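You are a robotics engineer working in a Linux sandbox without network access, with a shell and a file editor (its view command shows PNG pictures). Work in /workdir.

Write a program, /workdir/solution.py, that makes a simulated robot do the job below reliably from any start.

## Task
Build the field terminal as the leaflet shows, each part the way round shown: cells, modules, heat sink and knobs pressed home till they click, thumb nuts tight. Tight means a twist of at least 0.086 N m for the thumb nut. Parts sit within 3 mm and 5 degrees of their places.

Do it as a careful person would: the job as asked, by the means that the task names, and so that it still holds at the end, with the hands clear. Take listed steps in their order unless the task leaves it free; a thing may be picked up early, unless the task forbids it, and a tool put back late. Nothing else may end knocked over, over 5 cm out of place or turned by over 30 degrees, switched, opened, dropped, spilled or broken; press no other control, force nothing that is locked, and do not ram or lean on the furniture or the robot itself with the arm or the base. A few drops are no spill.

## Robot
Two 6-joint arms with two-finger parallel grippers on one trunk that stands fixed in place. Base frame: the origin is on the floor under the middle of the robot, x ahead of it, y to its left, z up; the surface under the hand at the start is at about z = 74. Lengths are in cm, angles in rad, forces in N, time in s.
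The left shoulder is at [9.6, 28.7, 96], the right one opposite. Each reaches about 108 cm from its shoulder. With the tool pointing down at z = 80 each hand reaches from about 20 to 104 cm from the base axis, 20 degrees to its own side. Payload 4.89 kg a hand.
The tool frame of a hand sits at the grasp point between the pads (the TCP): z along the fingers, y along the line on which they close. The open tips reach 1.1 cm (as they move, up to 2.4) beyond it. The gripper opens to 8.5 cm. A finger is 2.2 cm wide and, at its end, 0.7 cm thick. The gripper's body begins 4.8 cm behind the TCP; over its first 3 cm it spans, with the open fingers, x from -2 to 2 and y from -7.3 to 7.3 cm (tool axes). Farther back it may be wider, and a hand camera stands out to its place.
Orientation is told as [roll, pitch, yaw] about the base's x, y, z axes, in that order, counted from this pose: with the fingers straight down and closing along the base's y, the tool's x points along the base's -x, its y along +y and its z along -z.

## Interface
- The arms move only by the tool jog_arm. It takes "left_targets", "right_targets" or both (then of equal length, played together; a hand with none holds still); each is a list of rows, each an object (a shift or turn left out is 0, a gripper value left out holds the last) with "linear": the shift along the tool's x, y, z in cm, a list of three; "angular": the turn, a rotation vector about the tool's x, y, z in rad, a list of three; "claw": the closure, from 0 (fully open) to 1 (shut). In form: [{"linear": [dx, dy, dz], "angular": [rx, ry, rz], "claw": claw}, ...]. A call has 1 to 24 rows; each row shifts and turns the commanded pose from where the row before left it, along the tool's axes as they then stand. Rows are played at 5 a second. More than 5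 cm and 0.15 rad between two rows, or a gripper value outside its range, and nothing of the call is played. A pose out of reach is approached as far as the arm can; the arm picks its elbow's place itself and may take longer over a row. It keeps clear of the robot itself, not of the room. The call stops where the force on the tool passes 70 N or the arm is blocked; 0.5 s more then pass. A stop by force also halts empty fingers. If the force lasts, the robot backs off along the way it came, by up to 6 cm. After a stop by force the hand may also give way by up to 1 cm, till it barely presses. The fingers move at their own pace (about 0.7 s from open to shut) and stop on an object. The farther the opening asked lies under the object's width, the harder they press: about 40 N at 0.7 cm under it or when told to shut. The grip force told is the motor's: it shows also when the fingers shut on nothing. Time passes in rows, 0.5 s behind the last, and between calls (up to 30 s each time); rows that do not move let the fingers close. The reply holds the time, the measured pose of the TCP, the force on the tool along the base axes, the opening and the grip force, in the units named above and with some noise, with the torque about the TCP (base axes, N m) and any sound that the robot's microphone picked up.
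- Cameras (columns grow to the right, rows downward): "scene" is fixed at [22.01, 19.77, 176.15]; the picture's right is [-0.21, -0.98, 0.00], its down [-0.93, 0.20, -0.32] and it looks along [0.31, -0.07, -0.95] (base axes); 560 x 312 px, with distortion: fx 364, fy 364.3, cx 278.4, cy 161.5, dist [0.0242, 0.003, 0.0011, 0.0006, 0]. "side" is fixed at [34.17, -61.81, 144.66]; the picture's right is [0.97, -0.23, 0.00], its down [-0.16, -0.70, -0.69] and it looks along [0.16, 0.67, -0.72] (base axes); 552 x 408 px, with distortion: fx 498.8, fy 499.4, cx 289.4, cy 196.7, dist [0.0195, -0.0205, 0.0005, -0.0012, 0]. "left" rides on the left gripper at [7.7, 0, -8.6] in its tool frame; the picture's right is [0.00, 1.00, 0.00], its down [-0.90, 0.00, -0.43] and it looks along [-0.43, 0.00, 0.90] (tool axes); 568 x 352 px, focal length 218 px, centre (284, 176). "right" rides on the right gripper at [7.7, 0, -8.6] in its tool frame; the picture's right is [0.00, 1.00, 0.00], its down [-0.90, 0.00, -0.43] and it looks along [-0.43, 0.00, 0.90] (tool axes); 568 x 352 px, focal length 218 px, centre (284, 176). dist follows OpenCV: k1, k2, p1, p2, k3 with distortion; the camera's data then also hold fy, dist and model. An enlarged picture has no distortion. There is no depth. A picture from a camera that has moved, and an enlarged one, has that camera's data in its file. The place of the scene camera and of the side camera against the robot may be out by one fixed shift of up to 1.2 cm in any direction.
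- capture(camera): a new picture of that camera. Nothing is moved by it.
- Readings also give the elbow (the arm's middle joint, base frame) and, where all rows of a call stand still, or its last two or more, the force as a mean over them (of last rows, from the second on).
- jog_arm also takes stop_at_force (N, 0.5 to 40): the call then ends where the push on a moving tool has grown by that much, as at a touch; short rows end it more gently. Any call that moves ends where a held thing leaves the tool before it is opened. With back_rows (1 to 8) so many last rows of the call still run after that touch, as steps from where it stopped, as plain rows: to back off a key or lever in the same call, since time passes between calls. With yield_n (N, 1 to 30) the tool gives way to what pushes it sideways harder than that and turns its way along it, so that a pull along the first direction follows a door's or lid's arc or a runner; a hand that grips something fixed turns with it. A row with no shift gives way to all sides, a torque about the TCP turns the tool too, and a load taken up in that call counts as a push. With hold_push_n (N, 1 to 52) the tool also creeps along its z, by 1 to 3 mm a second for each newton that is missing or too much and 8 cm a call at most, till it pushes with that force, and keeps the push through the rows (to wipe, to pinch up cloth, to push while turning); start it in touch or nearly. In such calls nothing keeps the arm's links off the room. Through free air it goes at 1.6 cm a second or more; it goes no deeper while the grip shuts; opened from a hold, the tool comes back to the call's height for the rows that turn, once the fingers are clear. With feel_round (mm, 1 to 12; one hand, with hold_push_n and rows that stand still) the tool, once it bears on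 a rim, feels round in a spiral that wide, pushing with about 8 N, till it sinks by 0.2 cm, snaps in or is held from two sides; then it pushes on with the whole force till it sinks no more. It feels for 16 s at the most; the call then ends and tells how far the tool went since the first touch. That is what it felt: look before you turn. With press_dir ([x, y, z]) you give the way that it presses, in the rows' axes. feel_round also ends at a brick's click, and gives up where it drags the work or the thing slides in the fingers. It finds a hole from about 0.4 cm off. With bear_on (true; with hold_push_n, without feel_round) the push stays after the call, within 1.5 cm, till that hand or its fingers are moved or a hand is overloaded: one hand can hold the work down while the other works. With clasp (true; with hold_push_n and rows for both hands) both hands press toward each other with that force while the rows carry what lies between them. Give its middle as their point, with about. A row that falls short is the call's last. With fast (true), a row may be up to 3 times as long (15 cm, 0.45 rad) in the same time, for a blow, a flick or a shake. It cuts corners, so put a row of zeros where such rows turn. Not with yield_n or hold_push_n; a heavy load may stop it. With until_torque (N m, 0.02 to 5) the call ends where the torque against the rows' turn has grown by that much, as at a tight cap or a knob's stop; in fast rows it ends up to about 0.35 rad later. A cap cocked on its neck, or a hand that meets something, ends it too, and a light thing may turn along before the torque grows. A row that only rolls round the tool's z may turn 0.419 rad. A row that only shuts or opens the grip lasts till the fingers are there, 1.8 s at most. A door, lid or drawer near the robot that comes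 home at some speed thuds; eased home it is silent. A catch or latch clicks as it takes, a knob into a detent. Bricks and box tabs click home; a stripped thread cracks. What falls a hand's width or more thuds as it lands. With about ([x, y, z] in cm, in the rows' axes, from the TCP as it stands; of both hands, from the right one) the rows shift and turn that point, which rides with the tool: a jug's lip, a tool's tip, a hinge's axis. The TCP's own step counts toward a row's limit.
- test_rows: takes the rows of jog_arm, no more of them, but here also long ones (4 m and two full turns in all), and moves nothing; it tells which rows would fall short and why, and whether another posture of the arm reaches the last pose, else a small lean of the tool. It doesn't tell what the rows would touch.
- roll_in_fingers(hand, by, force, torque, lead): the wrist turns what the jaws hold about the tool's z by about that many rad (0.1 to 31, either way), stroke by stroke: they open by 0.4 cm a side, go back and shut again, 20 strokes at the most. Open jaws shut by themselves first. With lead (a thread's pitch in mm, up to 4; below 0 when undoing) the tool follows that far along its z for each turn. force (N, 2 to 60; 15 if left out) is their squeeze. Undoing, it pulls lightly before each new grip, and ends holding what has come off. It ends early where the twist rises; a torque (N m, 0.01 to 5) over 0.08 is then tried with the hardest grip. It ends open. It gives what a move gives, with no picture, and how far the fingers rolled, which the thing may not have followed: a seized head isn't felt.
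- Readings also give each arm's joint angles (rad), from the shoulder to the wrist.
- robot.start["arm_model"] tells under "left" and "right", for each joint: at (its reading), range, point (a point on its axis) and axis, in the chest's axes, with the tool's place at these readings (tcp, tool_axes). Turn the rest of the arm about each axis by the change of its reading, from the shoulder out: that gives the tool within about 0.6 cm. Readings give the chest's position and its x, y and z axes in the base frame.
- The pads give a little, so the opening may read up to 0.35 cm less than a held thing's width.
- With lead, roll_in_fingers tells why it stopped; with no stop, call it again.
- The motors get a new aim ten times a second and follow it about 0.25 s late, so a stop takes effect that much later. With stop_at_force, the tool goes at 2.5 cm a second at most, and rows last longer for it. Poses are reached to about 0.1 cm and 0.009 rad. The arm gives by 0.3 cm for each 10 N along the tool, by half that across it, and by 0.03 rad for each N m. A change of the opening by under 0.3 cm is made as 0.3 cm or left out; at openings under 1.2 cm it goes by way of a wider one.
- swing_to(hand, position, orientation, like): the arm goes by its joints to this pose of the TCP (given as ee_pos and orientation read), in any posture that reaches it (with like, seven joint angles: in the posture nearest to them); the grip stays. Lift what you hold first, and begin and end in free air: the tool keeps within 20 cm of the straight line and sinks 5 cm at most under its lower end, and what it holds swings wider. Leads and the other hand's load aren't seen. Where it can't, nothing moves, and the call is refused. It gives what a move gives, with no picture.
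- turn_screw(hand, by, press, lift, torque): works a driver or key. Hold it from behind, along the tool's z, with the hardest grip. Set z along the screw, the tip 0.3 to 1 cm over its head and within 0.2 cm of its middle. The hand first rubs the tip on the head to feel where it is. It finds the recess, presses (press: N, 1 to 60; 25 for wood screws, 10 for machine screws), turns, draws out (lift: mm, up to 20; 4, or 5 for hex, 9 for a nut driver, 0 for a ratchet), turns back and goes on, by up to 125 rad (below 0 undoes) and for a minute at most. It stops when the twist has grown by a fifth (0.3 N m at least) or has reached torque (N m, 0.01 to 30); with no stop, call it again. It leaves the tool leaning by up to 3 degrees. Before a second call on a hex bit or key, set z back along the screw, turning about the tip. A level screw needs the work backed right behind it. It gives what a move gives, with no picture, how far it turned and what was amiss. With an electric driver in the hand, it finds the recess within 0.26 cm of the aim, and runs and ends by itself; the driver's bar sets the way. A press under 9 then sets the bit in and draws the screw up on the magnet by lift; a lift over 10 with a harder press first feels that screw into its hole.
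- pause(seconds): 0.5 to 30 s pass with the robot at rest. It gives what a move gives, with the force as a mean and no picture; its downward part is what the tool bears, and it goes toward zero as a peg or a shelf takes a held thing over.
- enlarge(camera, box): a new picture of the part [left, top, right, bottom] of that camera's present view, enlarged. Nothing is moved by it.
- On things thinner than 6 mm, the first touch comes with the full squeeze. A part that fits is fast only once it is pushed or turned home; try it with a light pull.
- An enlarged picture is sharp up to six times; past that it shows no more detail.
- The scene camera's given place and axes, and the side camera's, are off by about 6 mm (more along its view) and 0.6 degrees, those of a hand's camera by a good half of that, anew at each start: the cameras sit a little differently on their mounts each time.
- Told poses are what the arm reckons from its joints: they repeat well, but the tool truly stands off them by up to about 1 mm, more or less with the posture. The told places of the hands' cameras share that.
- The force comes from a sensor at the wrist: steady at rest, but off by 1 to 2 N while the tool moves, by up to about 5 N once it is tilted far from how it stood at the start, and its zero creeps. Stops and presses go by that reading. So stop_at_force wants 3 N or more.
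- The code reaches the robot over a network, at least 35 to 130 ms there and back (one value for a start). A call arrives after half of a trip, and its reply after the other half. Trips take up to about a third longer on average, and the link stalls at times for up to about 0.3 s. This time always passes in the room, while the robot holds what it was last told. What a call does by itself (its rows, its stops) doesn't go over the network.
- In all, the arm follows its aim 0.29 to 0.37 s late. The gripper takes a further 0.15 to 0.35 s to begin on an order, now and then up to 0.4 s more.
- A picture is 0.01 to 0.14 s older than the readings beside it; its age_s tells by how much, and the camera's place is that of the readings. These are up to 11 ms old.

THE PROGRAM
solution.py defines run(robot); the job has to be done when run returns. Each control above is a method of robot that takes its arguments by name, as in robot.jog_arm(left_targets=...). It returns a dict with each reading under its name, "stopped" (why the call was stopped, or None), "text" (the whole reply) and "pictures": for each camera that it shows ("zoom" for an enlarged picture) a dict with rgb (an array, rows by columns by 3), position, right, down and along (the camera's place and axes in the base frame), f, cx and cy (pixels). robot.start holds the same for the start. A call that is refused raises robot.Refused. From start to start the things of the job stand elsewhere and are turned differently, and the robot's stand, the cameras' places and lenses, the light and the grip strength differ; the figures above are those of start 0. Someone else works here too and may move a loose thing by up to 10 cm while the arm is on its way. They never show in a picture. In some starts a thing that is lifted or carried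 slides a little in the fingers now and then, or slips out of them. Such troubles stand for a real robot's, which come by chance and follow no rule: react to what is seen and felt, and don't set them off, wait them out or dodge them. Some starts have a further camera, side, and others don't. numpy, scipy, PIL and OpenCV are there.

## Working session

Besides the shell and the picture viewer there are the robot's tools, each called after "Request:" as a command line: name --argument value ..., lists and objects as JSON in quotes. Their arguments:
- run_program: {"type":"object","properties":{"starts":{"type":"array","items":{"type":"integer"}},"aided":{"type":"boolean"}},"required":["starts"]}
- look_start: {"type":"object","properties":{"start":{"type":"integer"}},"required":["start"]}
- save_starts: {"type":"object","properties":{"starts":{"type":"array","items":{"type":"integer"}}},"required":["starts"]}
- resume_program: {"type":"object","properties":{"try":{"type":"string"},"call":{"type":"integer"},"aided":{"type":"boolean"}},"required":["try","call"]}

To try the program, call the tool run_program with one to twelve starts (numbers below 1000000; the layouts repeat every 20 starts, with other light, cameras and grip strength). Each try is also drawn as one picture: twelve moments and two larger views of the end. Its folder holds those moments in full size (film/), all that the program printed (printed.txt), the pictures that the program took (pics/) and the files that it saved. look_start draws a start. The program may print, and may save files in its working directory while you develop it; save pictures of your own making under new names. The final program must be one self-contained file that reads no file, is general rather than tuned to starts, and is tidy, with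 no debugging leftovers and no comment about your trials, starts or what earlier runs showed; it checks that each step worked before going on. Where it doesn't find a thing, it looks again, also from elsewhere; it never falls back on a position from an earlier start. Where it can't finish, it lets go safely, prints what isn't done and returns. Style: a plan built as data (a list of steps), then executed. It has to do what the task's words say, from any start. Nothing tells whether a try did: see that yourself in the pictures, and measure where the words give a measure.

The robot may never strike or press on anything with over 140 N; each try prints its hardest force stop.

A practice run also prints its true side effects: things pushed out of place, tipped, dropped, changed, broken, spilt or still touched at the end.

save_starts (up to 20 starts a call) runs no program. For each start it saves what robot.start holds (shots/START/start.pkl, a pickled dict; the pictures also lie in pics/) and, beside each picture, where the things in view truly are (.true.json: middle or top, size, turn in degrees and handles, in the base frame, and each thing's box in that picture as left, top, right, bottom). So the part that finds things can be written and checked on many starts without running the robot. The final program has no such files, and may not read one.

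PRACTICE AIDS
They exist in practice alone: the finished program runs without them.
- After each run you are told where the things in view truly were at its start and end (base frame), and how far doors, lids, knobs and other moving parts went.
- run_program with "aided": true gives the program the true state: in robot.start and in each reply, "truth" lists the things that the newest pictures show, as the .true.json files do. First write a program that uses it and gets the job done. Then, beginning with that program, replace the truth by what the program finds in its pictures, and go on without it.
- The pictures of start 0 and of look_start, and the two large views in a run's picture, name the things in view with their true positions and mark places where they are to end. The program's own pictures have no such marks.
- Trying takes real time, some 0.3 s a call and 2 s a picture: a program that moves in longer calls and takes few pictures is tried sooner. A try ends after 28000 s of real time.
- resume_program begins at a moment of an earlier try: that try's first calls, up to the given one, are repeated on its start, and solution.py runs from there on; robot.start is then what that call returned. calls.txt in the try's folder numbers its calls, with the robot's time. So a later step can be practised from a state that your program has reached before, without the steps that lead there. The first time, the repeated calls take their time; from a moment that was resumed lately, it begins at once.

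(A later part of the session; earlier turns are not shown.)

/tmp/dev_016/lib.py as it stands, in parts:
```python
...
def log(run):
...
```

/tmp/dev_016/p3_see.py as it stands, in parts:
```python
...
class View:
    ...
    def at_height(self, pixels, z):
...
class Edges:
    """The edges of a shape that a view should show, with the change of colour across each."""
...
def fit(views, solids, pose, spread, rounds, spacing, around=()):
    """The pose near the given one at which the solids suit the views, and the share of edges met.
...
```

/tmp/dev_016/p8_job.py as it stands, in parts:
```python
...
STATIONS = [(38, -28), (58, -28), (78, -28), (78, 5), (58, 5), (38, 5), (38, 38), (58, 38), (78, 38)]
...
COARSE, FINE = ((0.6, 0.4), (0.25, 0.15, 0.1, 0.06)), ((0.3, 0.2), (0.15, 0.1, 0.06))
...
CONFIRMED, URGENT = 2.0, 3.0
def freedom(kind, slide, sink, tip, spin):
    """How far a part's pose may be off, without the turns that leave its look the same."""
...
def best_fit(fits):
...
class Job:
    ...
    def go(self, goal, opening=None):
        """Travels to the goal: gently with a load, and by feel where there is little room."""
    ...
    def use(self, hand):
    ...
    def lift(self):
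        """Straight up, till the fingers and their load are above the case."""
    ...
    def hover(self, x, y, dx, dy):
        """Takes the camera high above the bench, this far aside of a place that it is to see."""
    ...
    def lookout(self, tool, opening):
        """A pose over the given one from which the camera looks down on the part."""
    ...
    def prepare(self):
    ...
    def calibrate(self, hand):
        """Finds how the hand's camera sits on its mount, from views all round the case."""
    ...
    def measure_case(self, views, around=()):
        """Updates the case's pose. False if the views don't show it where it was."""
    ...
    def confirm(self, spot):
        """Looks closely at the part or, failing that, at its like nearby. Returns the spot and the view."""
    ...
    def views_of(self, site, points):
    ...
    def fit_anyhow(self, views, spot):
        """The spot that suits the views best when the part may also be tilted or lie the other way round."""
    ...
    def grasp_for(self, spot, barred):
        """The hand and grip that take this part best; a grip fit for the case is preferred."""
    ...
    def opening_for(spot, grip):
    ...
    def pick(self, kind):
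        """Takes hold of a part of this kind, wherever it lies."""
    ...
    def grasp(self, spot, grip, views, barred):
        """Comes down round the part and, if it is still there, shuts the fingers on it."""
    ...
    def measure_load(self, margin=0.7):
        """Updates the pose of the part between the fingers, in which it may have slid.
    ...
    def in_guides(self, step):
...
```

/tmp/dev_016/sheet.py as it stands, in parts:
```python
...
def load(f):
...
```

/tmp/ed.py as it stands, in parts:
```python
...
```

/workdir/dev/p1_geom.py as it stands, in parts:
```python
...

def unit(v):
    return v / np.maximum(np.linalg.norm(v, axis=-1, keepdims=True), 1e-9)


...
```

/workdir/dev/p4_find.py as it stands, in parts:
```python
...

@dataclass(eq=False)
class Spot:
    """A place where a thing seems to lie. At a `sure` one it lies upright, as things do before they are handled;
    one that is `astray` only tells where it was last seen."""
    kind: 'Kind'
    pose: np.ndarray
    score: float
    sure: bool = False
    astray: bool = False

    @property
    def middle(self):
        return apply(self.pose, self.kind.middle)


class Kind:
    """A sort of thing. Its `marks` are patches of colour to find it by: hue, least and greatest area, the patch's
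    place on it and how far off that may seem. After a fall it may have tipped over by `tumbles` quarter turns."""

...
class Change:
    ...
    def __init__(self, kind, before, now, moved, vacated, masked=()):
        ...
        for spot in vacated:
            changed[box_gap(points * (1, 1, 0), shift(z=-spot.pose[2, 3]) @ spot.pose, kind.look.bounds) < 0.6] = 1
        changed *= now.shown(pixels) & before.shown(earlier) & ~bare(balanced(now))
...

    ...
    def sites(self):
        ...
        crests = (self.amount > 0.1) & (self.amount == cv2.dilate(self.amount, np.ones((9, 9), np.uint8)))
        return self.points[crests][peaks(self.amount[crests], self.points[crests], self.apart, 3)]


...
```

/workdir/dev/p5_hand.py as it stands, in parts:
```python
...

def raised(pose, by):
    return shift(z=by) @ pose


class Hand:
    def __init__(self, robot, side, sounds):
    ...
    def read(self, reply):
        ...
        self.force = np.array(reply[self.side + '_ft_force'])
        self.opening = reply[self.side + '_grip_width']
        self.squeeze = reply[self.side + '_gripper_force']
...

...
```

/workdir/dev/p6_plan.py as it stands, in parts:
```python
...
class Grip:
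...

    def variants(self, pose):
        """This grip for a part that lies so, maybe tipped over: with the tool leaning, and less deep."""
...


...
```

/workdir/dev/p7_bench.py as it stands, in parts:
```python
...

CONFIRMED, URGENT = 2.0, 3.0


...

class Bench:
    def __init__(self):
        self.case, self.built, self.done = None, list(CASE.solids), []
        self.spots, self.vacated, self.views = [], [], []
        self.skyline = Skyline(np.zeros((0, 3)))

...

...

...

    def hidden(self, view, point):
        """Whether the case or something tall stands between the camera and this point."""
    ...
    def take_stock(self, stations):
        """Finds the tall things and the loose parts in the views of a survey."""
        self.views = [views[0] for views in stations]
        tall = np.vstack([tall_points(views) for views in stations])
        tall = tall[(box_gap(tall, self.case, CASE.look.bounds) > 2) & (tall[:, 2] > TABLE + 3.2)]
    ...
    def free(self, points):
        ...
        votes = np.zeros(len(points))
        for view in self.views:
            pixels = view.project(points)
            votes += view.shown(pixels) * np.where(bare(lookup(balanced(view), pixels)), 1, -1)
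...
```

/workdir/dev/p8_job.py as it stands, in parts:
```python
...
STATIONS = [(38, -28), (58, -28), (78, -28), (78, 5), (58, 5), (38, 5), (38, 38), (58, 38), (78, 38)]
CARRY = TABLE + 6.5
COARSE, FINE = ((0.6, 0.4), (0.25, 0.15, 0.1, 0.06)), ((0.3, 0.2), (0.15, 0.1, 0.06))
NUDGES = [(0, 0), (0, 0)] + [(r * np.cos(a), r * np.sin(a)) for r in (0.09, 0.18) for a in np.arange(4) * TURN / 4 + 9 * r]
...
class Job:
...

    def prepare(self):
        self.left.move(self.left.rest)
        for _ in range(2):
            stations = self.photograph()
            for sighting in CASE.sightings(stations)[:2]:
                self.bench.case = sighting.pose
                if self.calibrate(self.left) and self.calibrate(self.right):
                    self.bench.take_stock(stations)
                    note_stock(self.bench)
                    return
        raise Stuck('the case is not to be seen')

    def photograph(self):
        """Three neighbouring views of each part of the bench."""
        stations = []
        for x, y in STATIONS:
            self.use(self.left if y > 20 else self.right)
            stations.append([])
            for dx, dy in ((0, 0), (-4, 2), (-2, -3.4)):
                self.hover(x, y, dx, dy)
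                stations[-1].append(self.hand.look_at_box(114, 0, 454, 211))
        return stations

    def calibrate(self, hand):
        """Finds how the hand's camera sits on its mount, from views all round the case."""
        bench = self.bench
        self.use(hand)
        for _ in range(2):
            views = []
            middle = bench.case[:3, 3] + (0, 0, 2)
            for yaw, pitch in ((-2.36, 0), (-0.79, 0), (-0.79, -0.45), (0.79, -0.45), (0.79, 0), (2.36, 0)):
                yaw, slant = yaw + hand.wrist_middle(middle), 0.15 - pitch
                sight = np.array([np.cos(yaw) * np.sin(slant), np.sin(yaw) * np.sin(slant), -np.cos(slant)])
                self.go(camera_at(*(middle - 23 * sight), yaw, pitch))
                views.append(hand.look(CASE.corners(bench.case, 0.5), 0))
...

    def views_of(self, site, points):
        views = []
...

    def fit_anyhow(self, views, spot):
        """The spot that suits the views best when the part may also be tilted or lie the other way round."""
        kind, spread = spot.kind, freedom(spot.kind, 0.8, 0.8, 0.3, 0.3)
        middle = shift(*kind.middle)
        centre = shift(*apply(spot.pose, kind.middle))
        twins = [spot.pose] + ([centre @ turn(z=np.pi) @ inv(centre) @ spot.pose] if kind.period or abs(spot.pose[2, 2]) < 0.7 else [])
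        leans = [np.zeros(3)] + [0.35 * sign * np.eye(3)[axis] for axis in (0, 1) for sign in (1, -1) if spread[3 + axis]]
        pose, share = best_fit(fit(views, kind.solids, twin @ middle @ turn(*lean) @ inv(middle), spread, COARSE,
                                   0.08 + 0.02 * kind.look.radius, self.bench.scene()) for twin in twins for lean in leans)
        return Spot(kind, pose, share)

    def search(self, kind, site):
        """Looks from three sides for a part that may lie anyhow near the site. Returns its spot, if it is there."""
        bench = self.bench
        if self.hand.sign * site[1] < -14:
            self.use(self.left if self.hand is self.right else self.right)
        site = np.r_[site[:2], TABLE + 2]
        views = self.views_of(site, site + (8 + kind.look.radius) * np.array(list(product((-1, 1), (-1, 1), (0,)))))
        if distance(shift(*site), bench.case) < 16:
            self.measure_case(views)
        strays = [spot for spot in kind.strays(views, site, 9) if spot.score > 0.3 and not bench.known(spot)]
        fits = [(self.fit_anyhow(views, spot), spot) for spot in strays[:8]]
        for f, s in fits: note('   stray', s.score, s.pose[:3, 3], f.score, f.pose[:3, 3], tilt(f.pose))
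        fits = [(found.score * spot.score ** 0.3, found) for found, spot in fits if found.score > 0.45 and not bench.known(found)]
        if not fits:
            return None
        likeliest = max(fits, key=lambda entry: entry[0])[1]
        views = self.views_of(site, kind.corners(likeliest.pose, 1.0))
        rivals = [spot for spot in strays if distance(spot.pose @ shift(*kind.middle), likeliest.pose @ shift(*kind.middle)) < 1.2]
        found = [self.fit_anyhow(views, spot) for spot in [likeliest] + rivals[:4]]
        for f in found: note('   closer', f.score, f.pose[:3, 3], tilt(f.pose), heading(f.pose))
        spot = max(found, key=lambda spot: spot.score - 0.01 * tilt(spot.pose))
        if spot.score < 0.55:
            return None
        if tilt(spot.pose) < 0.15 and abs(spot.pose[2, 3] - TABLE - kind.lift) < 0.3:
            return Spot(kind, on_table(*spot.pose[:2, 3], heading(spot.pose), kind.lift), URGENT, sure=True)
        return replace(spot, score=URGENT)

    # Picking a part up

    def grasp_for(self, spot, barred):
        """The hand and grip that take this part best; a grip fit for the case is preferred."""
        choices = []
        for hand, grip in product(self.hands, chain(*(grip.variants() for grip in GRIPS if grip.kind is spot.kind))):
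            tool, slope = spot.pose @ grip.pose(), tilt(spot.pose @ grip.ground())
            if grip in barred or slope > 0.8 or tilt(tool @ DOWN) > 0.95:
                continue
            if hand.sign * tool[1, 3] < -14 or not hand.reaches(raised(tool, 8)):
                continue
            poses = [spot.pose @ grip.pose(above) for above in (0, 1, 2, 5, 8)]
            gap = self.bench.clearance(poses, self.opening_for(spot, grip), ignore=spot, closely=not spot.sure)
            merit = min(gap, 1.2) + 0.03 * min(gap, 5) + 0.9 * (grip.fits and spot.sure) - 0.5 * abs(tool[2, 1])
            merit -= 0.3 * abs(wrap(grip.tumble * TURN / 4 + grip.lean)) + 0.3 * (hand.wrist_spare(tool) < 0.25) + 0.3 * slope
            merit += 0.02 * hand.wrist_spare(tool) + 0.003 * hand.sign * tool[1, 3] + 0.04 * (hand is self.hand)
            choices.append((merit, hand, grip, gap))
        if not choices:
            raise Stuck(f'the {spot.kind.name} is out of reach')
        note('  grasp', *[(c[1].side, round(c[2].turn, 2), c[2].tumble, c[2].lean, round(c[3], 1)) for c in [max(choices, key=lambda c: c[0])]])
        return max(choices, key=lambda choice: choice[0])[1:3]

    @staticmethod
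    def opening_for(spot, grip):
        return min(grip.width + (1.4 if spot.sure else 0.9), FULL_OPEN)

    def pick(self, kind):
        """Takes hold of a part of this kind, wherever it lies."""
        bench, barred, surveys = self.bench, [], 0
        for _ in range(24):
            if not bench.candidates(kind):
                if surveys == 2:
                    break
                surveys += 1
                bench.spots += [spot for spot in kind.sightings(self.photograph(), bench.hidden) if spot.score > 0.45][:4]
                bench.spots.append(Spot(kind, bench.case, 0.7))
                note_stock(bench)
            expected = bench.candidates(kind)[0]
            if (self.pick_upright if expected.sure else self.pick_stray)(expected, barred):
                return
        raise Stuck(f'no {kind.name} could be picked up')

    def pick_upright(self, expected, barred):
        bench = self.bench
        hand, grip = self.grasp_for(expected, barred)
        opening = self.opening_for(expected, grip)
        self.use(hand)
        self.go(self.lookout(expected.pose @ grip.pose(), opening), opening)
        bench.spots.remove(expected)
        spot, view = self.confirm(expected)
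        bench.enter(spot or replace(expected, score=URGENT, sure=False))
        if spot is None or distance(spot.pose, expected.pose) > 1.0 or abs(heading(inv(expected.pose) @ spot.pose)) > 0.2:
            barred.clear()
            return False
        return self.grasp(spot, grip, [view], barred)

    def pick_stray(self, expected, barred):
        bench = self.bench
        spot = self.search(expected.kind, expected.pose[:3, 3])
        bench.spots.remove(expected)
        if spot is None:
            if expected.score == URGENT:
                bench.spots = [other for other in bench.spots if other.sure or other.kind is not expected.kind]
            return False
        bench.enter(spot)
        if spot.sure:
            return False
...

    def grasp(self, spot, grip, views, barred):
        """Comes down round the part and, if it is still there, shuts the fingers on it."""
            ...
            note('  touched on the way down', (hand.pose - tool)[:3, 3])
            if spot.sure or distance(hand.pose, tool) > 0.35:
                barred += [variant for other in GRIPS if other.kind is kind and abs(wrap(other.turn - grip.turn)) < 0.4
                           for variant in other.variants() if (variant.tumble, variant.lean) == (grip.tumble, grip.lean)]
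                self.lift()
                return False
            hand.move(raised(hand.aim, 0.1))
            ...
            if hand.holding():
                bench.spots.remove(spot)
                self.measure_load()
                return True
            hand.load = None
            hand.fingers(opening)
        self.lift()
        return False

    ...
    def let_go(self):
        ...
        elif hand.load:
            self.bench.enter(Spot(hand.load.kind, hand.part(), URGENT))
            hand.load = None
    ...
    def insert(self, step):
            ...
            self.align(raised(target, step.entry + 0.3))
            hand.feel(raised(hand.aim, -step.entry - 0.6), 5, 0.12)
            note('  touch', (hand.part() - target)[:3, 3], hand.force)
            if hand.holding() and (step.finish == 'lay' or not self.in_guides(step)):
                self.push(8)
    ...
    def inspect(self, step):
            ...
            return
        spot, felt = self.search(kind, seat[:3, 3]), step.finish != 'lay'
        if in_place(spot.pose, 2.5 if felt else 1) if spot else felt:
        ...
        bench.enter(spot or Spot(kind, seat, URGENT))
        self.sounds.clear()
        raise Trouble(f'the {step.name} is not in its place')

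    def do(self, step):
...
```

```bash
cd /workdir; cat > /tmp/e1.py <<'EOF'
exec(open('/tmp/ed.py').read())
f=P[8]
sub(f,"CONFIRMED, URGENT = 2.0, 3.0\n","")
sub(f,"CARRY = TABLE + 6.5\n","OVERVIEW = (114, 0, 454, 211)\nCARRY = TABLE + 6.5\n")
sub(P[4],"shift(z=-spot.pose[2, 3]) @ spot.pose, kind.look.bounds) < 0.6]","raised(spot.pose, -spot.pose[2, 3]), spot.kind.look.bounds) < 0.6]")
sub(P[5],'''def raised(pose, by):
    return shift(z=by) @ pose


''','')
sub(P[1],'''def unit(v):''','''def raised(pose, by):
    return shift(z=by) @ pose


def unit(v):''')
sub(P[4],"self.apart, 3)]","self.apart, 4)]")
sub(P[7],'''class Bench:
    def __init__(self):
        self.case, self.built, self.done = None, list(CASE.solids), []
        self.spots, self.vacated, self.views = [], [], []
''','''@dataclass(eq=False)
class Record:
    """A view to compare later ones with, and where the hand was for it. One of the case has that one's pose."""
    hand: Hand
    tool: np.ndarray
    view: View
    case: np.ndarray = None

    def remoteness(self, point):
        middle = self.view.at_height([self.view.size / 2], TABLE)[0]
        return np.linalg.norm((point - middle)[:2]) - (8 if self.case is not None else 0)


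class Bench:
    def __init__(self):
        self.case, self.built, self.done = None, list(CASE.solids), []
        self.spots, self.vacated, self.records = [], [], []
''')
sub(P[7],"        self.views = [views[0] for views in stations]\n","")
sub(P[7],'''        for view in self.views:
''','''        for view in (record.view for record in self.records):
''')
sub(P[7],'''    def hidden(self, view, point):''','''    def take_away(self, spot):
        self.spots.remove(spot)
        if spot.sure:
            self.vacated.append(spot)

    def hidden(self, view, point):''')
between(f,"    def prepare(self):","    def calibrate(self","""    def prepare(self):
        bench = self.bench
        self.left.move(self.left.rest)
        for _ in range(2):
            stations, bench.records = self.photograph()
            for sighting in CASE.sightings(stations)[:2]:
                bench.case = sighting.pose
                if self.calibrate(self.left) and self.calibrate(self.right):
                    bench.take_stock(stations)
                    note_stock(self.bench)
                    return
        raise Stuck('the case is not to be seen')

    def record(self, case=None):
        return Record(self.hand, self.hand.aim, self.hand.look_at_box(*OVERVIEW), case)

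    def photograph(self):
        \"\"\"Three neighbouring views of each part of the bench, and a record of the first.\"\"\"
        stations = []
        for x, y in STATIONS:
            self.use(self.left if y > 20 else self.right)
            stations.append([])
            for dx, dy in ((0, 0), (-4, 2), (-2, -3.4)):
                self.hover(x, y, dx, dy)
                stations[-1].append(self.record())
        return [[record.view for record in records] for records in stations], [records[0] for records in stations]

    def record_case(self):
        \"\"\"Pictures the case as it is now, so that anything that falls into it will stand out.\"\"\"
        bench = self.bench
        self.go(camera_at(*bench.case[:2, 3], TABLE + 30, 0, 0.06))
        bench.records = [record for record in bench.records if record.case is None] + [self.record(bench.case)]

""")
between(f,"    def views_of(self","    # Picking a part up","""    def fit_anyhow(self, views, spot):
        \"\"\"The spot that suits the views best when the part may also be tilted or lie the other way round.\"\"\"
        kind, spread, scene = spot.kind, freedom(spot.kind, 0.8, 0.8, 0.3, 0.3), self.bench.scene()
        middle, centre, spacing = shift(*kind.middle), shift(*spot.middle), 0.08 + 0.02 * kind.look.radius
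        twins = [spot.pose] + ([centre @ turn(z=np.pi) @ inv(centre) @ spot.pose] if kind.period or abs(spot.pose[2, 2]) < 0.7 else [])
        leans = [np.zeros(3)] + [0.35 * sign * np.eye(3)[axis] for axis in (0, 1) for sign in (1, -1) if spread[3 + axis]]
        fits = []
        for twin, lean in product(twins, leans):
            pose, share = fit(views, kind.solids, twin @ middle @ turn(*lean) @ inv(middle), spread, COARSE, spacing, scene)
            seen, whole = (sum(len(Edges(view, kind.solids, pose, spacing, around).points) for view in views) for around in (scene, ()))
            sunk = max(TABLE - 0.3 - apply(pose, kind.vertices)[:, 2].min(), 0)
            fits.append((pose, share * min(seen / (0.6 * whole + 1), 1) - sunk))
        return Spot(kind, *best_fit(fits))

    def examine(self, kind, site, change=None):
        \"\"\"Looks from three sides for a part that may lie anyhow at the site, where it shows as a change.
        Returns its likeliest spot, with the score 0 if there is none.\"\"\"
        bench, reach = self.bench, 1.5 + 0.5 * kind.look.radius
        if self.hand.sign * site[1] < -14:
            self.use(self.left if self.hand is self.right else self.right)
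        views, space = [], np.r_[site[:2], TABLE + 2] + np.array(list(product((-1, 1), repeat=3))) * (reach + kind.look.radius, reach + kind.look.radius, 2)
        for dx, dy in ((0, 0), (-12, 9), (-12, -9)):
            self.hover(*site[:2], dx, dy)
            views.append(self.hand.look(space, 0))

        def new(spot):
            return spot.score > 0.25 and not bench.known(spot) and (change is None or change.at(spot.middle) > 0.08)

        fits = [(self.fit_anyhow(views, spot), spot) for spot in list(filter(new, kind.strays(views, site, reach)))[:6]]
        for f, s in fits: note('   stray', s.score, s.middle, f.score, f.middle, tilt(f.pose), heading(f.pose), change and change.at(f.middle))
        fits = [(found, found.score * spot.score ** 0.3 - 0.01 * tilt(found.pose)) for found, spot in fits if new(found)]
        return best_fit(fits + [(Spot(kind, shift(*site), 0.0), 0.0)])[0]

    def compare(self, kind, record):
        \"\"\"Takes a record's view again, and tells what has changed in it.\"\"\"
        bench = self.bench
        self.use(record.hand)
        self.go(record.tool)
        view = self.record().view
        if record.case is None:
            return Change(kind, record.view, view, np.eye(4), bench.vacated, CASE.corners(bench.case, 0.3))
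        self.measure_case([view])
        return Change(kind, record.view, view, bench.case @ inv(record.case), bench.vacated)

    def search(self, kind, site):
        \"\"\"Looks for a lost part wherever something has changed, from the site outward, and ever less choosily.\"\"\"
        best, visited = Spot(kind, shift(*site), 0.0), []
        for count, record in enumerate(sorted(self.bench.records, key=lambda record: record.remoteness(site))):
            change, enough = self.compare(kind, record), max(0.64 - 0.04 * count, 0.45)
            note('  changes', record.case is not None, [(*p[:2].round(1).tolist(), round(change.at(p), 2)) for p in change.sites()])
            for point in sorted(change.sites(), key=lambda point: np.linalg.norm(point - site)):
                if best.score < enough and all(np.linalg.norm(point - other) > 1.5 for other in visited):
                    visited.append(point)
                    best = max(best, self.examine(kind, point, change), key=lambda spot: spot.score)
            if best.score >= enough:
                break
        return best

""")
between(f,"    def grasp_for(self","    @staticmethod","""    def grasp_for(self, spot, barred):
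        \"\"\"The hand and grip that take this part best; a grip fit for the case is preferred.\"\"\"
        bench, choices = self.bench, []
        near = [solid for solid in bench.built
                if np.linalg.norm(apply(bench.case, solid.middle) - spot.middle) < solid.radius + 10]
        case = Solids(near) if near and not spot.sure else None
        for grip in chain(*(grip.variants(spot.pose) for grip in GRIPS if grip.kind is spot.kind)):
            tool, ground = spot.pose @ grip.pose(), spot.pose @ grip.ground()
            if tilt(tool @ DOWN) > 0.95:
                continue
            poses = [spot.pose @ grip.pose(above) for above in (0, 1, 2, 5, 8)]
            gap = bench.clearance(poses, self.opening_for(spot, grip), ignore=spot, case=case)
            merit = min(gap, 1.2) + 0.03 * min(gap, 5) + 4 * min(gap - 0.05, 0) + 0.9 * (grip.fits and spot.sure and not grip.less)
            merit -= 0.3 * abs(wrap(grip.tumble * TURN / 4 + grip.lean)) + 0.3 * tilt(ground) + 0.5 * abs(tool[2, 1])
            merit -= 0.5 * grip.less + 1.5 * sum(map(grip.resembles, barred)) + 6 * max(TABLE - ground[2, 3] - grip.tip - 0.05, 0)
            for hand in self.hands:
                if hand.sign * tool[1, 3] > -14 and hand.reaches(raised(tool, 8)):
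                    ease = 0.02 * hand.wrist_spare(tool) - 0.3 * (hand.wrist_spare(tool) < 0.25)
                    choices.append((merit + ease + 0.003 * hand.sign * tool[1, 3] + 0.04 * (hand is self.hand), hand, grip, gap))
        if not choices:
            raise Stuck(f'the {spot.kind.name} is out of reach')
        note('  grasp', *[(c[1].side, round(c[2].turn, 2), c[2].tumble, c[2].lean, c[2].less, round(c[3], 1)) for c in [max(choices, key=lambda c: c[0])]])
        return max(choices, key=lambda choice: choice[0])[1:3]

""")
sub(P[6],'''    def variants(self, pose):''','''    def resembles(self, other):
        return abs(wrap(self.turn - other.turn)) < 0.4 and (self.tumble, self.lean) == (other.tumble, other.lean)

    def variants(self, pose):''')
between(f,"    def pick(self","    def grasp(self","""    def pick(self, kind):
        \"\"\"Takes hold of a part of this kind, wherever it lies.\"\"\"
        bench, barred, surveys = self.bench, [], 0
        for _ in range(20):
            if not bench.candidates(kind):
                if surveys == 2:
                    break
                surveys += 1
                sightings = kind.sightings(self.photograph()[0], bench.hidden)
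                bench.spots += [spot for spot in sightings if spot.score > 0.4 and not bench.known(spot)][:5]
                bench.spots.append(Spot(kind, bench.case, 0.7, astray=True))
                note_stock(bench)
            expected = bench.candidates(kind)[0]
            if (self.pick_upright if expected.sure else self.pick_stray)(expected, barred):
                return
        raise Stuck(f'no {kind.name} could be picked up')

    def pick_upright(self, expected, barred):
        bench = self.bench
        hand, grip = self.grasp_for(expected, barred)
        opening = self.opening_for(expected, grip)
        self.use(hand)
        self.go(self.lookout(expected.pose @ grip.pose(), opening), opening)
        bench.take_away(expected)
        spot, view = self.confirm(expected)
        bench.enter(spot or Spot(expected.kind, expected.pose, URGENT))
        if spot is None or distance(spot.pose, expected.pose) > 1.0 or abs(heading(inv(expected.pose) @ spot.pose)) > 0.2:
            barred.clear()
            return False
        return self.grasp(spot, grip, [view], barred)

    def pick_stray(self, expected, barred):
        \"\"\"Takes a part that may lie anyhow. A mere guess counts only if the part is found upright on the bench.\"\"\"
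        bench, kind = self.bench, expected.kind
        spot = (self.search if expected.astray else self.examine)(kind, expected.middle)
        bench.spots.remove(expected)
        upright = tilt(spot.pose) < 0.15 and abs(spot.pose[2, 3] - TABLE - kind.lift) < 0.3
        if spot.score < 0.45 or not (upright or expected.astray or expected.score == URGENT):
            if expected.score == URGENT and not expected.astray:
                bench.lose(kind, expected.pose)
            return False
        if upright and spot.score > 0.6:
            bench.enter(Spot(kind, on_table(*spot.pose[:2, 3], heading(spot.pose), kind.lift), URGENT, sure=True))
            return False
        spot.score = URGENT
        bench.enter(spot)
        hand, grip = self.grasp_for(spot, barred)
        self.use(hand)
        return self.grasp(spot, grip, [], barred)

""")
between(f,"            if spot.sure or distance(hand.pose, tool) > 0.35:","                self.lift()\n                return False","""            if spot.sure or distance(hand.pose, tool) > 0.6:
                barred.append(grip)
""")
sub(f,"""                bench.spots.remove(spot)
                self.measure_load()""","""                bench.take_away(spot)
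                self.measure_load()""")
sub(f,"""            hand.fingers(opening)
        self.lift()""","""            hand.fingers(opening)
            barred.append(grip)
        self.lift()""")
sub(f,"self.bench.enter(Spot(hand.load.kind, hand.part(), URGENT))","self.bench.lose(hand.load.kind, hand.part())")
sub(f,"hand.feel(raised(hand.aim, -step.entry - 0.6), 5, 0.12)","hand.feel(raised(hand.aim, (step.hang or -0.3) - step.entry - 0.3), 5, 0.12, rest=2 * bool(step.hang))")
sub(f,"(step.finish == 'lay' or not self.in_guides(step))","(step.finish == 'lay' and not step.hang or not self.in_guides(step))")
between(f,"        spot, felt = self.search(kind","        self.sounds.clear()\n        raise","""        spot, felt = self.examine(kind, apply(seat, kind.middle)), step.finish != 'lay'
        if in_place(spot.pose, 2.5 if felt else 1) if spot.score > 0.5 else felt:
            return
        bench.lose(kind, seat)
""")
sub(f,"""        self.sounds.clear()
        for _ in range(9):""","""        self.sounds.clear()
        self.record_case()
        for _ in range(9):""")
EOF
python3 /tmp/e1.py && bash dev/build.sh dev/p[1-8]_*.py dev/x_rec.py && cat /tmp/t.py dev/lib.py | head -170
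```

```text
import sys,time; sys.path.insert(0,'/workdir/dev')
from lib import *
for f in sorted(glob.glob('/workdir/dev/p[5-8]_*.py')): exec(compile(open(f).read(),f,'exec'))
note=print
def six(p): return np.r_[p[:3, 3], rotvec(p)]
s,L=log('010_start6')
class R: start=s
for i in (8,15):
    D=pickle.load(open(f'/workdir/runs/014_start{i}/data.pkl','rb')); V=[unpack(d) for d in D.values()]; V=[V[k:k+3] for k in range(0,27,3)]
    j=Job(R); t=time.time(); j.bench.case=CASE.sightings(V)[0].pose; j.bench.take_stock(V); print(time.time()-t)
    for kind, n in j.bench.wanted().items(): print(kind.name, [(round(float(s.score), 2), *s.pose[:2, 3].round(1).tolist()) for s in j.bench.candidates(kind)[:n + 1]])
    for st in PLAN[:10]+PLAN[-1:]:
        t=time.time(); sp=j.bench.candidates(st.kind)[0]; h,g=j.grasp_for(sp,[]); t1=time.time()-t; j.hand=h; P=j.lookout(sp.pose@g.pose(),4); gap,r=j.bench.route(h,P); print(st.name,round(gap,1),[p[:3,3].round().tolist() for p in r],j.bench.open_place(st.kind,h),round(t1,1),round(time.time()-t,1))
    for k in (NUT,CELL,KEYBOARD,PLATE):
        sp=j.bench.candidates(k)[0]; st=min(V,key=lambda vs:np.linalg.norm(vs[0].project(sp.pose[:3,3])-vs[0].size/2)); t=time.time()
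        S=k.strays(st,sp.pose[:3,3]+(2,2,2),9); print(k.name,time.time()-t,sp.pose[:3,3],[(round(float(s.score),2),s.pose[:3,3].round(1).tolist(),round(float(tilt(s.pose)),1)) for s in S[:4]]); t=time.time()
        f=j.fit_anyhow(st,S[0]); print('  ',f.score,f.pose[:3,3],tilt(f.pose),time.time()-t)
import pickle,glob,os
_d=os.path.dirname(os.path.abspath(__file__))
for _f in sorted(glob.glob(_d+'/p[1-4]_*.py')): exec(compile(open(_f).read(),_f,'exec'))
np.set_printoptions(precision=3,suppress=True,linewidth=170)
from sheet import sheet
def pic(f): return list(pickle.load(open(f,'rb'))['pictures'].values())[0]
def draw(view,solids,pose,spacing=0.1,around=(),s=1):
    e=Edges(view,solids,pose,spacing,around); im=cv2.resize(view.rgb[:,:,::-1],None,fx=s,fy=s,interpolation=cv2.INTER_CUBIC)
    for p in view.project(apply(pose,e.points)): cv2.circle(im,tuple(np.round(((p+.5)*s-.5)*16).astype(int)),10,(255,0,255),-1,cv2.LINE_AA,4)
    return im
def fit_shape(build,P,free,pics,pose,mount=None,reaches=(.25,.15,.1,.06,.04,.04),spacing=.12,pose_sp=(1,1,1e-4,1e-4,1e-4,.2),psp=.15,m0=np.zeros(6)):
    "refines shape parameters, the pose and (if not given) the camera mount"
    P=dict(P); m=m0 if mount is None else np.array(mount); P0=dict(P)
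    for reach in reaches:
        S=build(P); V=np.vstack([s.corners for s in S]); dV=[]
        for k in free: dV.append((np.vstack([s.corners for s in build({**P,k:P[k]+1e-3})])-V)/1e-3)
        dV=np.array(dV).reshape(len(free),len(V),3); off=np.cumsum([0]+[len(s.corners) for s in S])
        E=np.vstack([s.edges[:,:2]+o for s,o in zip(S,off) if s.traced]); A,Bv=V[E[:,0]],V[E[:,1]]-V[E[:,0]]
        rows=[];rs=[];ws=[]
        for pc in pics:
            v=View(pc,twist(m)); g=Edges(v,S,pose,spacing)
            if not len(g.points): continue
            T=inv(v.pose)@pose; g.search(T,reach); r=g.misses(T); pts=g.points.copy()
            t=np.clip(((pts[:,None]-A)*Bv).sum(2)/(Bv*Bv).sum(1),0,1); d=np.linalg.norm(A+t[...,None]*Bv-pts[:,None],axis=2); e=d.argmin(1); t=t[np.arange(len(e)),e][:,None]
            J=[]
            for i in range(6): J.append((g.misses(T@twist(1e-4*np.eye(6)[i]))-r)/1e-4)
            for i in range(6): J.append((g.misses(inv(v.told@twist(m+1e-4*np.eye(6)[i]))@pose)-r)/1e-4)
            for dv in dV:
                g.points=pts+1e-4*(dv[E[e,0]]*(1-t)+dv[E[e,1]]*t); J.append((g.misses(T)-r)/1e-4)
            rows.append(np.array(J).T);rs.append(r);ws.append(g.weight)
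        J,r,w=np.vstack(rows),np.concatenate(rs),np.concatenate(ws)
        sp=np.r_[pose_sp,[.5,.5,.5,.01,.01,.01] if mount is None else [1e-5]*6,[psp]*len(free)]
        cur=np.r_[np.zeros(6),m if mount is None else np.zeros(6),[P[k]-P0[k] for k in free]]; st=np.zeros(len(sp))
        for width in np.linspace(.8,.25,8)*reach:
            mi=r+J@st; tr=w/(1+(mi/max(width,.015))**2)**2/.03**2
            N=J.T@(J*tr[:,None])+np.diag(sp**-2.); st-=np.linalg.solve(N,J.T@(tr*mi)+(cur+st)/sp**2)
        pose=pose@twist(st[:6]); m=m+st[6:12]
        for k,d in zip(free,st[12:]): P[k]+=d
    sd=np.sqrt(np.diag(np.linalg.inv(N)))
    print('inl',np.mean((np.abs(mi)<.025)&(w>.2)).round(2),'mad',np.median(np.abs(mi[w>.2])).round(4),'mount',m,'pose',pose[:3,3],np.degrees(heading(pose)).round(2))
    print(', '.join(f'{k}={P[k]:.3f}'+('?' if s>.02 else '') for k,s in zip(free,sd[12:])))
    return P,pose,m
import json
def unpack(d,mount=np.eye(4)):
    t=d['told']; p=dict(rgb=cv2.imdecode(d['rgb'],1),f=d['f'],cx=d['centre'][0]+.5,cy=d['centre'][1]+.5,position=t[:3,3],right=t[:3,0],down=t[:3,1],along=t[:3,2])
    v=View(p,mount,[(gripper_shape(d['opening']),d['tool'])]); v.tool=d['tool']; v.pic=p; return v
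def truth(i):
    seen={}
    for f in glob.glob(f'/workdir/shots/{i%20}/pics/*.true.json'):
        for t in json.load(open(f))['things']: seen[(t['name'],tuple(t['centre']))]=t
    return list(seen.values())
def log(run):
    return pickle.load(open(glob.glob(f'/workdir/runs/{run}*/log.pkl')[0],'rb'))
def rgb(L,n): return cv2.imdecode(list(L[n-1][2]['pictures'].values())[0]['rgb'],1)[:,:,::-1]
def mosaic(V,s=3,x0=20,x1=110,y0=-65,y1=70):
    X,Y=np.meshgrid(np.arange(x1,x0,-1/s),np.arange(y1,y0,-1/s),indexing='ij'); P=np.stack([X,Y,X*0+TABLE],-1)
    im=np.zeros(P.shape,np.uint8); best=np.full(X.shape,1e9)
    for v in V:
        px=v.project(P); d=np.where(v.shown(px),np.linalg.norm(P-v.pose[:3,3],axis=-1),1e9); m=d<best; best[m]=d[m]; im[m]=lookup(v.rgb,px)[m][:,::-1]
    return im,lambda p:(int((y1-p[1])*s),int((x1-p[0])*s))
_L={}
def fits(run): return pickle.load(open(f'/workdir/runs/{run}/fits.pkl','rb'))
def view_of(run,d):
    if run not in _L: _L[run]=log(run)[1]
    p=dict(list(_L[run][d['n']-1][2]['pictures'].values())[0]); p['rgb']=cv2.imdecode(p['rgb'],1)
    v=View(p,np.eye(4),[(gripper_shape(d['opening']),d['tool'])]); v.mount=inv(v.told)@d['pose']; v.tool=d['tool']; v.n=d['n']; v.opening=d['opening']; return v
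KINDS={k.name:k for k in (CELL,PROCESSOR,RADIO,SINK,SPEAKER,DISPLAY,KEYBOARD,PLATE,KNOB,NUT)}
def crop(v,im,pts,s,size=(568,352)):
    p=(v.project(pts)+.5)*s; lo,hi=p.min(0),p.max(0); c=(lo+hi)/2; w=max(hi[0]-lo[0],(hi[1]-lo[1])*size[0]/size[1]); k=size[0]/w
    return cv2.warpAffine(im,np.array([[k,0,size[0]/2-k*c[0]],[0,k,size[1]/2-k*c[1]]]),size,flags=cv2.INTER_CUBIC)
def refit(build,P,free,groups,reaches=(.2,.12,.08,.06,.04,.04),spacing=.1,psp=.1,dof=(0,1,5)):
    "shape parameters shared by groups of (views, pose); each pose may move in dof"
    P=dict(P); P0=dict(P); poses=[g[1] for g in groups]; nf=len(free); nd=len(dof)
    for reach in reaches:
        S=build(P); V=np.vstack([s.corners for s in S])
        dV=np.array([(np.vstack([s.corners for s in build({**P,k:P[k]+1e-3})])-V)/1e-3 for k in free]).reshape(nf,len(V),3); off=np.cumsum([0]+[len(s.corners) for s in S])
        E=np.vstack([s.edges[:,:2]+o for s,o in zip(S,off) if s.traced]); A,Bv=V[E[:,0]],V[E[:,1]]-V[E[:,0]]
        rows=[];rs=[];ws=[];gi=[]
        for k,(views,_) in enumerate(groups):
          for v in views:
            g=Edges(v,S,poses[k],spacing)
            if not len(g.points): continue
            T=inv(v.pose)@poses[k]; g.search(T,reach); r=g.misses(T); pts=g.points.copy()
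            t=np.clip(((pts[:,None]-A)*Bv).sum(2)/(Bv*Bv).sum(1),0,1); d=np.linalg.norm(A+t[...,None]*Bv-pts[:,None],axis=2); e=d.argmin(1); t=t[np.arange(len(e)),e][:,None]
            J=np.zeros((len(r),nf+nd*len(groups)))
            for j,i in enumerate(dof): J[:,nf+nd*k+j]=(g.misses(T@twist(1e-4*np.eye(6)[i]))-r)/1e-4
            for j,dv in enumerate(dV):
                g.points=pts+1e-4*(dv[E[e,0]]*(1-t)+dv[E[e,1]]*t); J[:,j]=(g.misses(T)-r)/1e-4
            rows.append(J);rs.append(r);ws.append(g.weight); v.blurs={}
        J,r,w=np.vstack(rows),np.concatenate(rs),np.concatenate(ws)
        sp=np.r_[[psp]*nf,[.3 if i<3 else .05 for i in dof]*len(groups)]; cur=np.r_[[P[k]-P0[k] for k in free],np.zeros(nd*len(groups))]; st=np.zeros(len(sp))
        for width in np.linspace(.8,.25,8)*reach:
            mi=r+J@st; tr=w/(1+(mi/max(width,.02))**2)**2/.05**2
            N=J.T@(J*tr[:,None])+np.diag(sp**-2.); st-=np.linalg.solve(N,J.T@(tr*mi)+(cur+st)/sp**2)
        for k in range(len(groups)):
            x=np.zeros(6); x[list(dof)]=st[nf+nd*k:nf+nd*k+nd]; poses[k]=poses[k]@twist(x)
        for k,d in zip(free,st): P[k]+=d
    sd=np.sqrt(np.diag(np.linalg.inv(N)))
    print('groups',len(groups),'inl',np.mean((np.abs(mi)<.03)&(w>.2)).round(2),'mad',np.median(np.abs(mi[w>.2])).round(4))
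    print(', '.join(f'{k}={P[k]:.3f}'+('?' if s>.015 else '') for k,s in zip(free,sd)))
    return P,poses
def grasps(kind,runs):
    return [([view_of(run,d) for d in f['views']],on_table(*f['pose'][:2,3],heading(f['pose']),kind.lift)) for run in runs for f in fits(run) if f['kind']==kind.name and f['where']=='grasp' and len(f['views'])==2 and f['share']>.7]
```

```bash
cd /workdir; cat > /tmp/e2.py <<'EOF'
exec(open('/tmp/ed.py').read())
f=P[8]
sub(f,"""        self.record_case()
        for _ in range(9):
            try:
                note('=====', step.name)
""","""        for attempt in range(9):
            try:
                note('=====', step.name)
                if not attempt:
                    self.record_case()
""")
EOF
python3 /tmp/e2.py; cat dev/slips.py; ls /tmp/*.pkl runs/016_start2; grep -n "stray\|closer" runs/016_start2/notes.txt | head -5; python3 - <<'EOF'
import pickle
s,L=pickle.load(open('/workdir/runs/016_start3/log.pkl','rb'))
for n,k,r in L[100:103]:
    print(n,k if n!='jog_arm' else '',r.get('truth',None) and r['truth'][:2])
EOF
```

```text
"lists slides and slips of held parts in aided logs"
import sys; sys.path.insert(0,'/workdir/dev')
from lib import *
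for run in sys.argv[1:]:
    s,L=log(run); last={}; carries=0; ev=[]
    for n,(nm,k,r) in enumerate(L,1):
        if 'time_s' not in r or not r.get('truth'): continue
        for h in ('left','right'):
            P=shift(*r[h+'_ee_pos']); P[:3,:3]=Rotation.from_euler('xyz',r[h+'_orientation']).as_matrix()@DOWN[:3,:3]
            if h+'_targets' not in k: continue
            if r['stopped'] and 'left the tool' in r['stopped']: ev.append((n,'OUT',last.get(h,[0])[0],P[:3,3].round(1).tolist(),r['stopped'][11:18]))
            if r[h+'_gripper_force']<8: last.pop(h,None); continue
            t=min(r['truth'],key=lambda t:np.linalg.norm(np.array(t['centre'])-apply(P,(0,0,2))))
            rel=apply(inv(P),t['centre'])
            if np.linalg.norm(rel)>4: continue
            if h not in last: carries+=1
            elif last[h][0]==t['name'] and np.linalg.norm(rel-last[h][1])>.22 and np.linalg.norm(r[h+'_ft_force'])<3 and P[2,3]>80.5: ev.append((n,t['name'],(rel-last[h][1]).round(1).tolist(),P[:3,3].round(1).tolist(),t['tilt']))
            last[h]=(t['name'],rel)
    print(run,carries); [print('  ',e) for e in ev]
/tmp/case.pkl
/tmp/tall.pkl

runs/016_start2:
calls.txt
film
film.png
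log.pkl
notes.txt
pics
printed.txt
solution.py
23:[101 170s]    stray 0.54 [ 75.02 -16.97  74.15] 0.39 [ 75.14 -16.94  73.92] 0.21
24:[101 170s]    stray 0.54 [ 70.17 -14.79  74.3 ] 0.3 [ 70.38 -14.6   74.71] 0.41
25:[101 170s]    stray 0.53 [ 74.04 -17.49  75.4 ] 0.33 [ 73.52 -16.51  75.78] 0.64
26:[101 170s]    stray 0.53 [65.92 -1.32 74.3 ] 0.46 [65.79 -1.22 75.53] 1.14
27:[101 170s]    stray 0.53 [64.98 -1.74 74.3 ] 0.4 [64.65 -1.6  74.52] 0.5
jog_arm  [{'name': 'terminal case', 'centre': [59.1, 5.5, 76.6], 'size': [13.1, 17.5, 5.1], 'yaw': -86.0, 'tilt': 0, 'foot_top_z': [74.0, 79.1]}, {'name': 'round speaker', 'centre': [87.2, -21.9, 74.6], 'size': [2.6, 2.6, 1.3], 'yaw': -148.0, 'tilt': 0, 'foot_top_z': [74.0, 75.3]}]
jog_arm  [{'name': 'terminal case', 'centre': [59.1, 5.5, 76.6], 'size': [13.1, 17.5, 5.1], 'yaw': -86.0, 'tilt': 0, 'foot_top_z': [74.0, 79.1]}, {'name': 'round speaker', 'centre': [87.2, -21.9, 74.6], 'size': [2.6, 2.6, 1.3], 'yaw': -148.0, 'tilt': 0, 'foot_top_z': [74.0, 75.3]}]
jog_arm  [{'name': 'terminal case', 'centre': [59.1, 5.5, 76.6], 'size': [13.1, 17.5, 5.1], 'yaw': -86.0, 'tilt': 0, 'foot_top_z': [74.0, 79.1]}, {'name': 'round speaker', 'centre': [87.2, -21.9, 74.6], 'size': [2.6, 2.6, 1.3], 'yaw': -148.0, 'tilt': 0, 'foot_top_z': [74.0, 75.3]}]
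```

```bash
cd /workdir; cat > /tmp/x1.py <<'EOF'
import sys,time,re; sys.path.insert(0,'/workdir/dev')
from replay import *
out={}
for run in ('016_start15','016_start6','016_start2','016_start3'):
    def hook(G,F,J,L): G['Bench'].take_stock=lambda *a:(_ for _ in ()).throw(Halt())
    j,G,L=replay(run,hook=hook)
    notes=open(f'/workdir/runs/{run}/notes.txt').read().split('\n')
    steps=[(int(l[1:].split()[0]),l.split('===== ')[1]) for l in notes if '=====' in l]
    strays=sorted({int(l[1:].split()[0]) for l in notes if ' stray ' in l or ' closer ' in l})
    items=[]
    for n in strays:
        ns=[k for k in range(n-12,n+1) if L[k-1][0]=='enlarge'][-3:]
        vs=[]
        for k in ns:
            side=L[k-1][1]['camera']; r=next(L[m][2] for m in range(k-2,0,-1) if 'time_s' in L[m][2] and side+'_ee_pos' in L[m][2])
            vs.append((k,side,r[side+'_ee_pos'],r[side+'_orientation'],r[side+'_grip_width'],L[k-1][2]['pictures']['zoom']))
        items.append(dict(n=n,step=[s for m,s in steps if m<n][-1],views=vs,truth=[t for k in ns for t in L[k-1][2].get('truth') or []]))
    out[run]=dict(mount={h.side:h.mount.copy() for h in j.hands},case=j.bench.case,items=items)
    print(run,len(items))
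pickle.dump(out,open('/tmp/ex.pkl','wb'))
EOF
timeout 500 python3 /tmp/x1.py
```

```text
016_start15 36
016_start6 62
016_start2 116
016_start3 224
```

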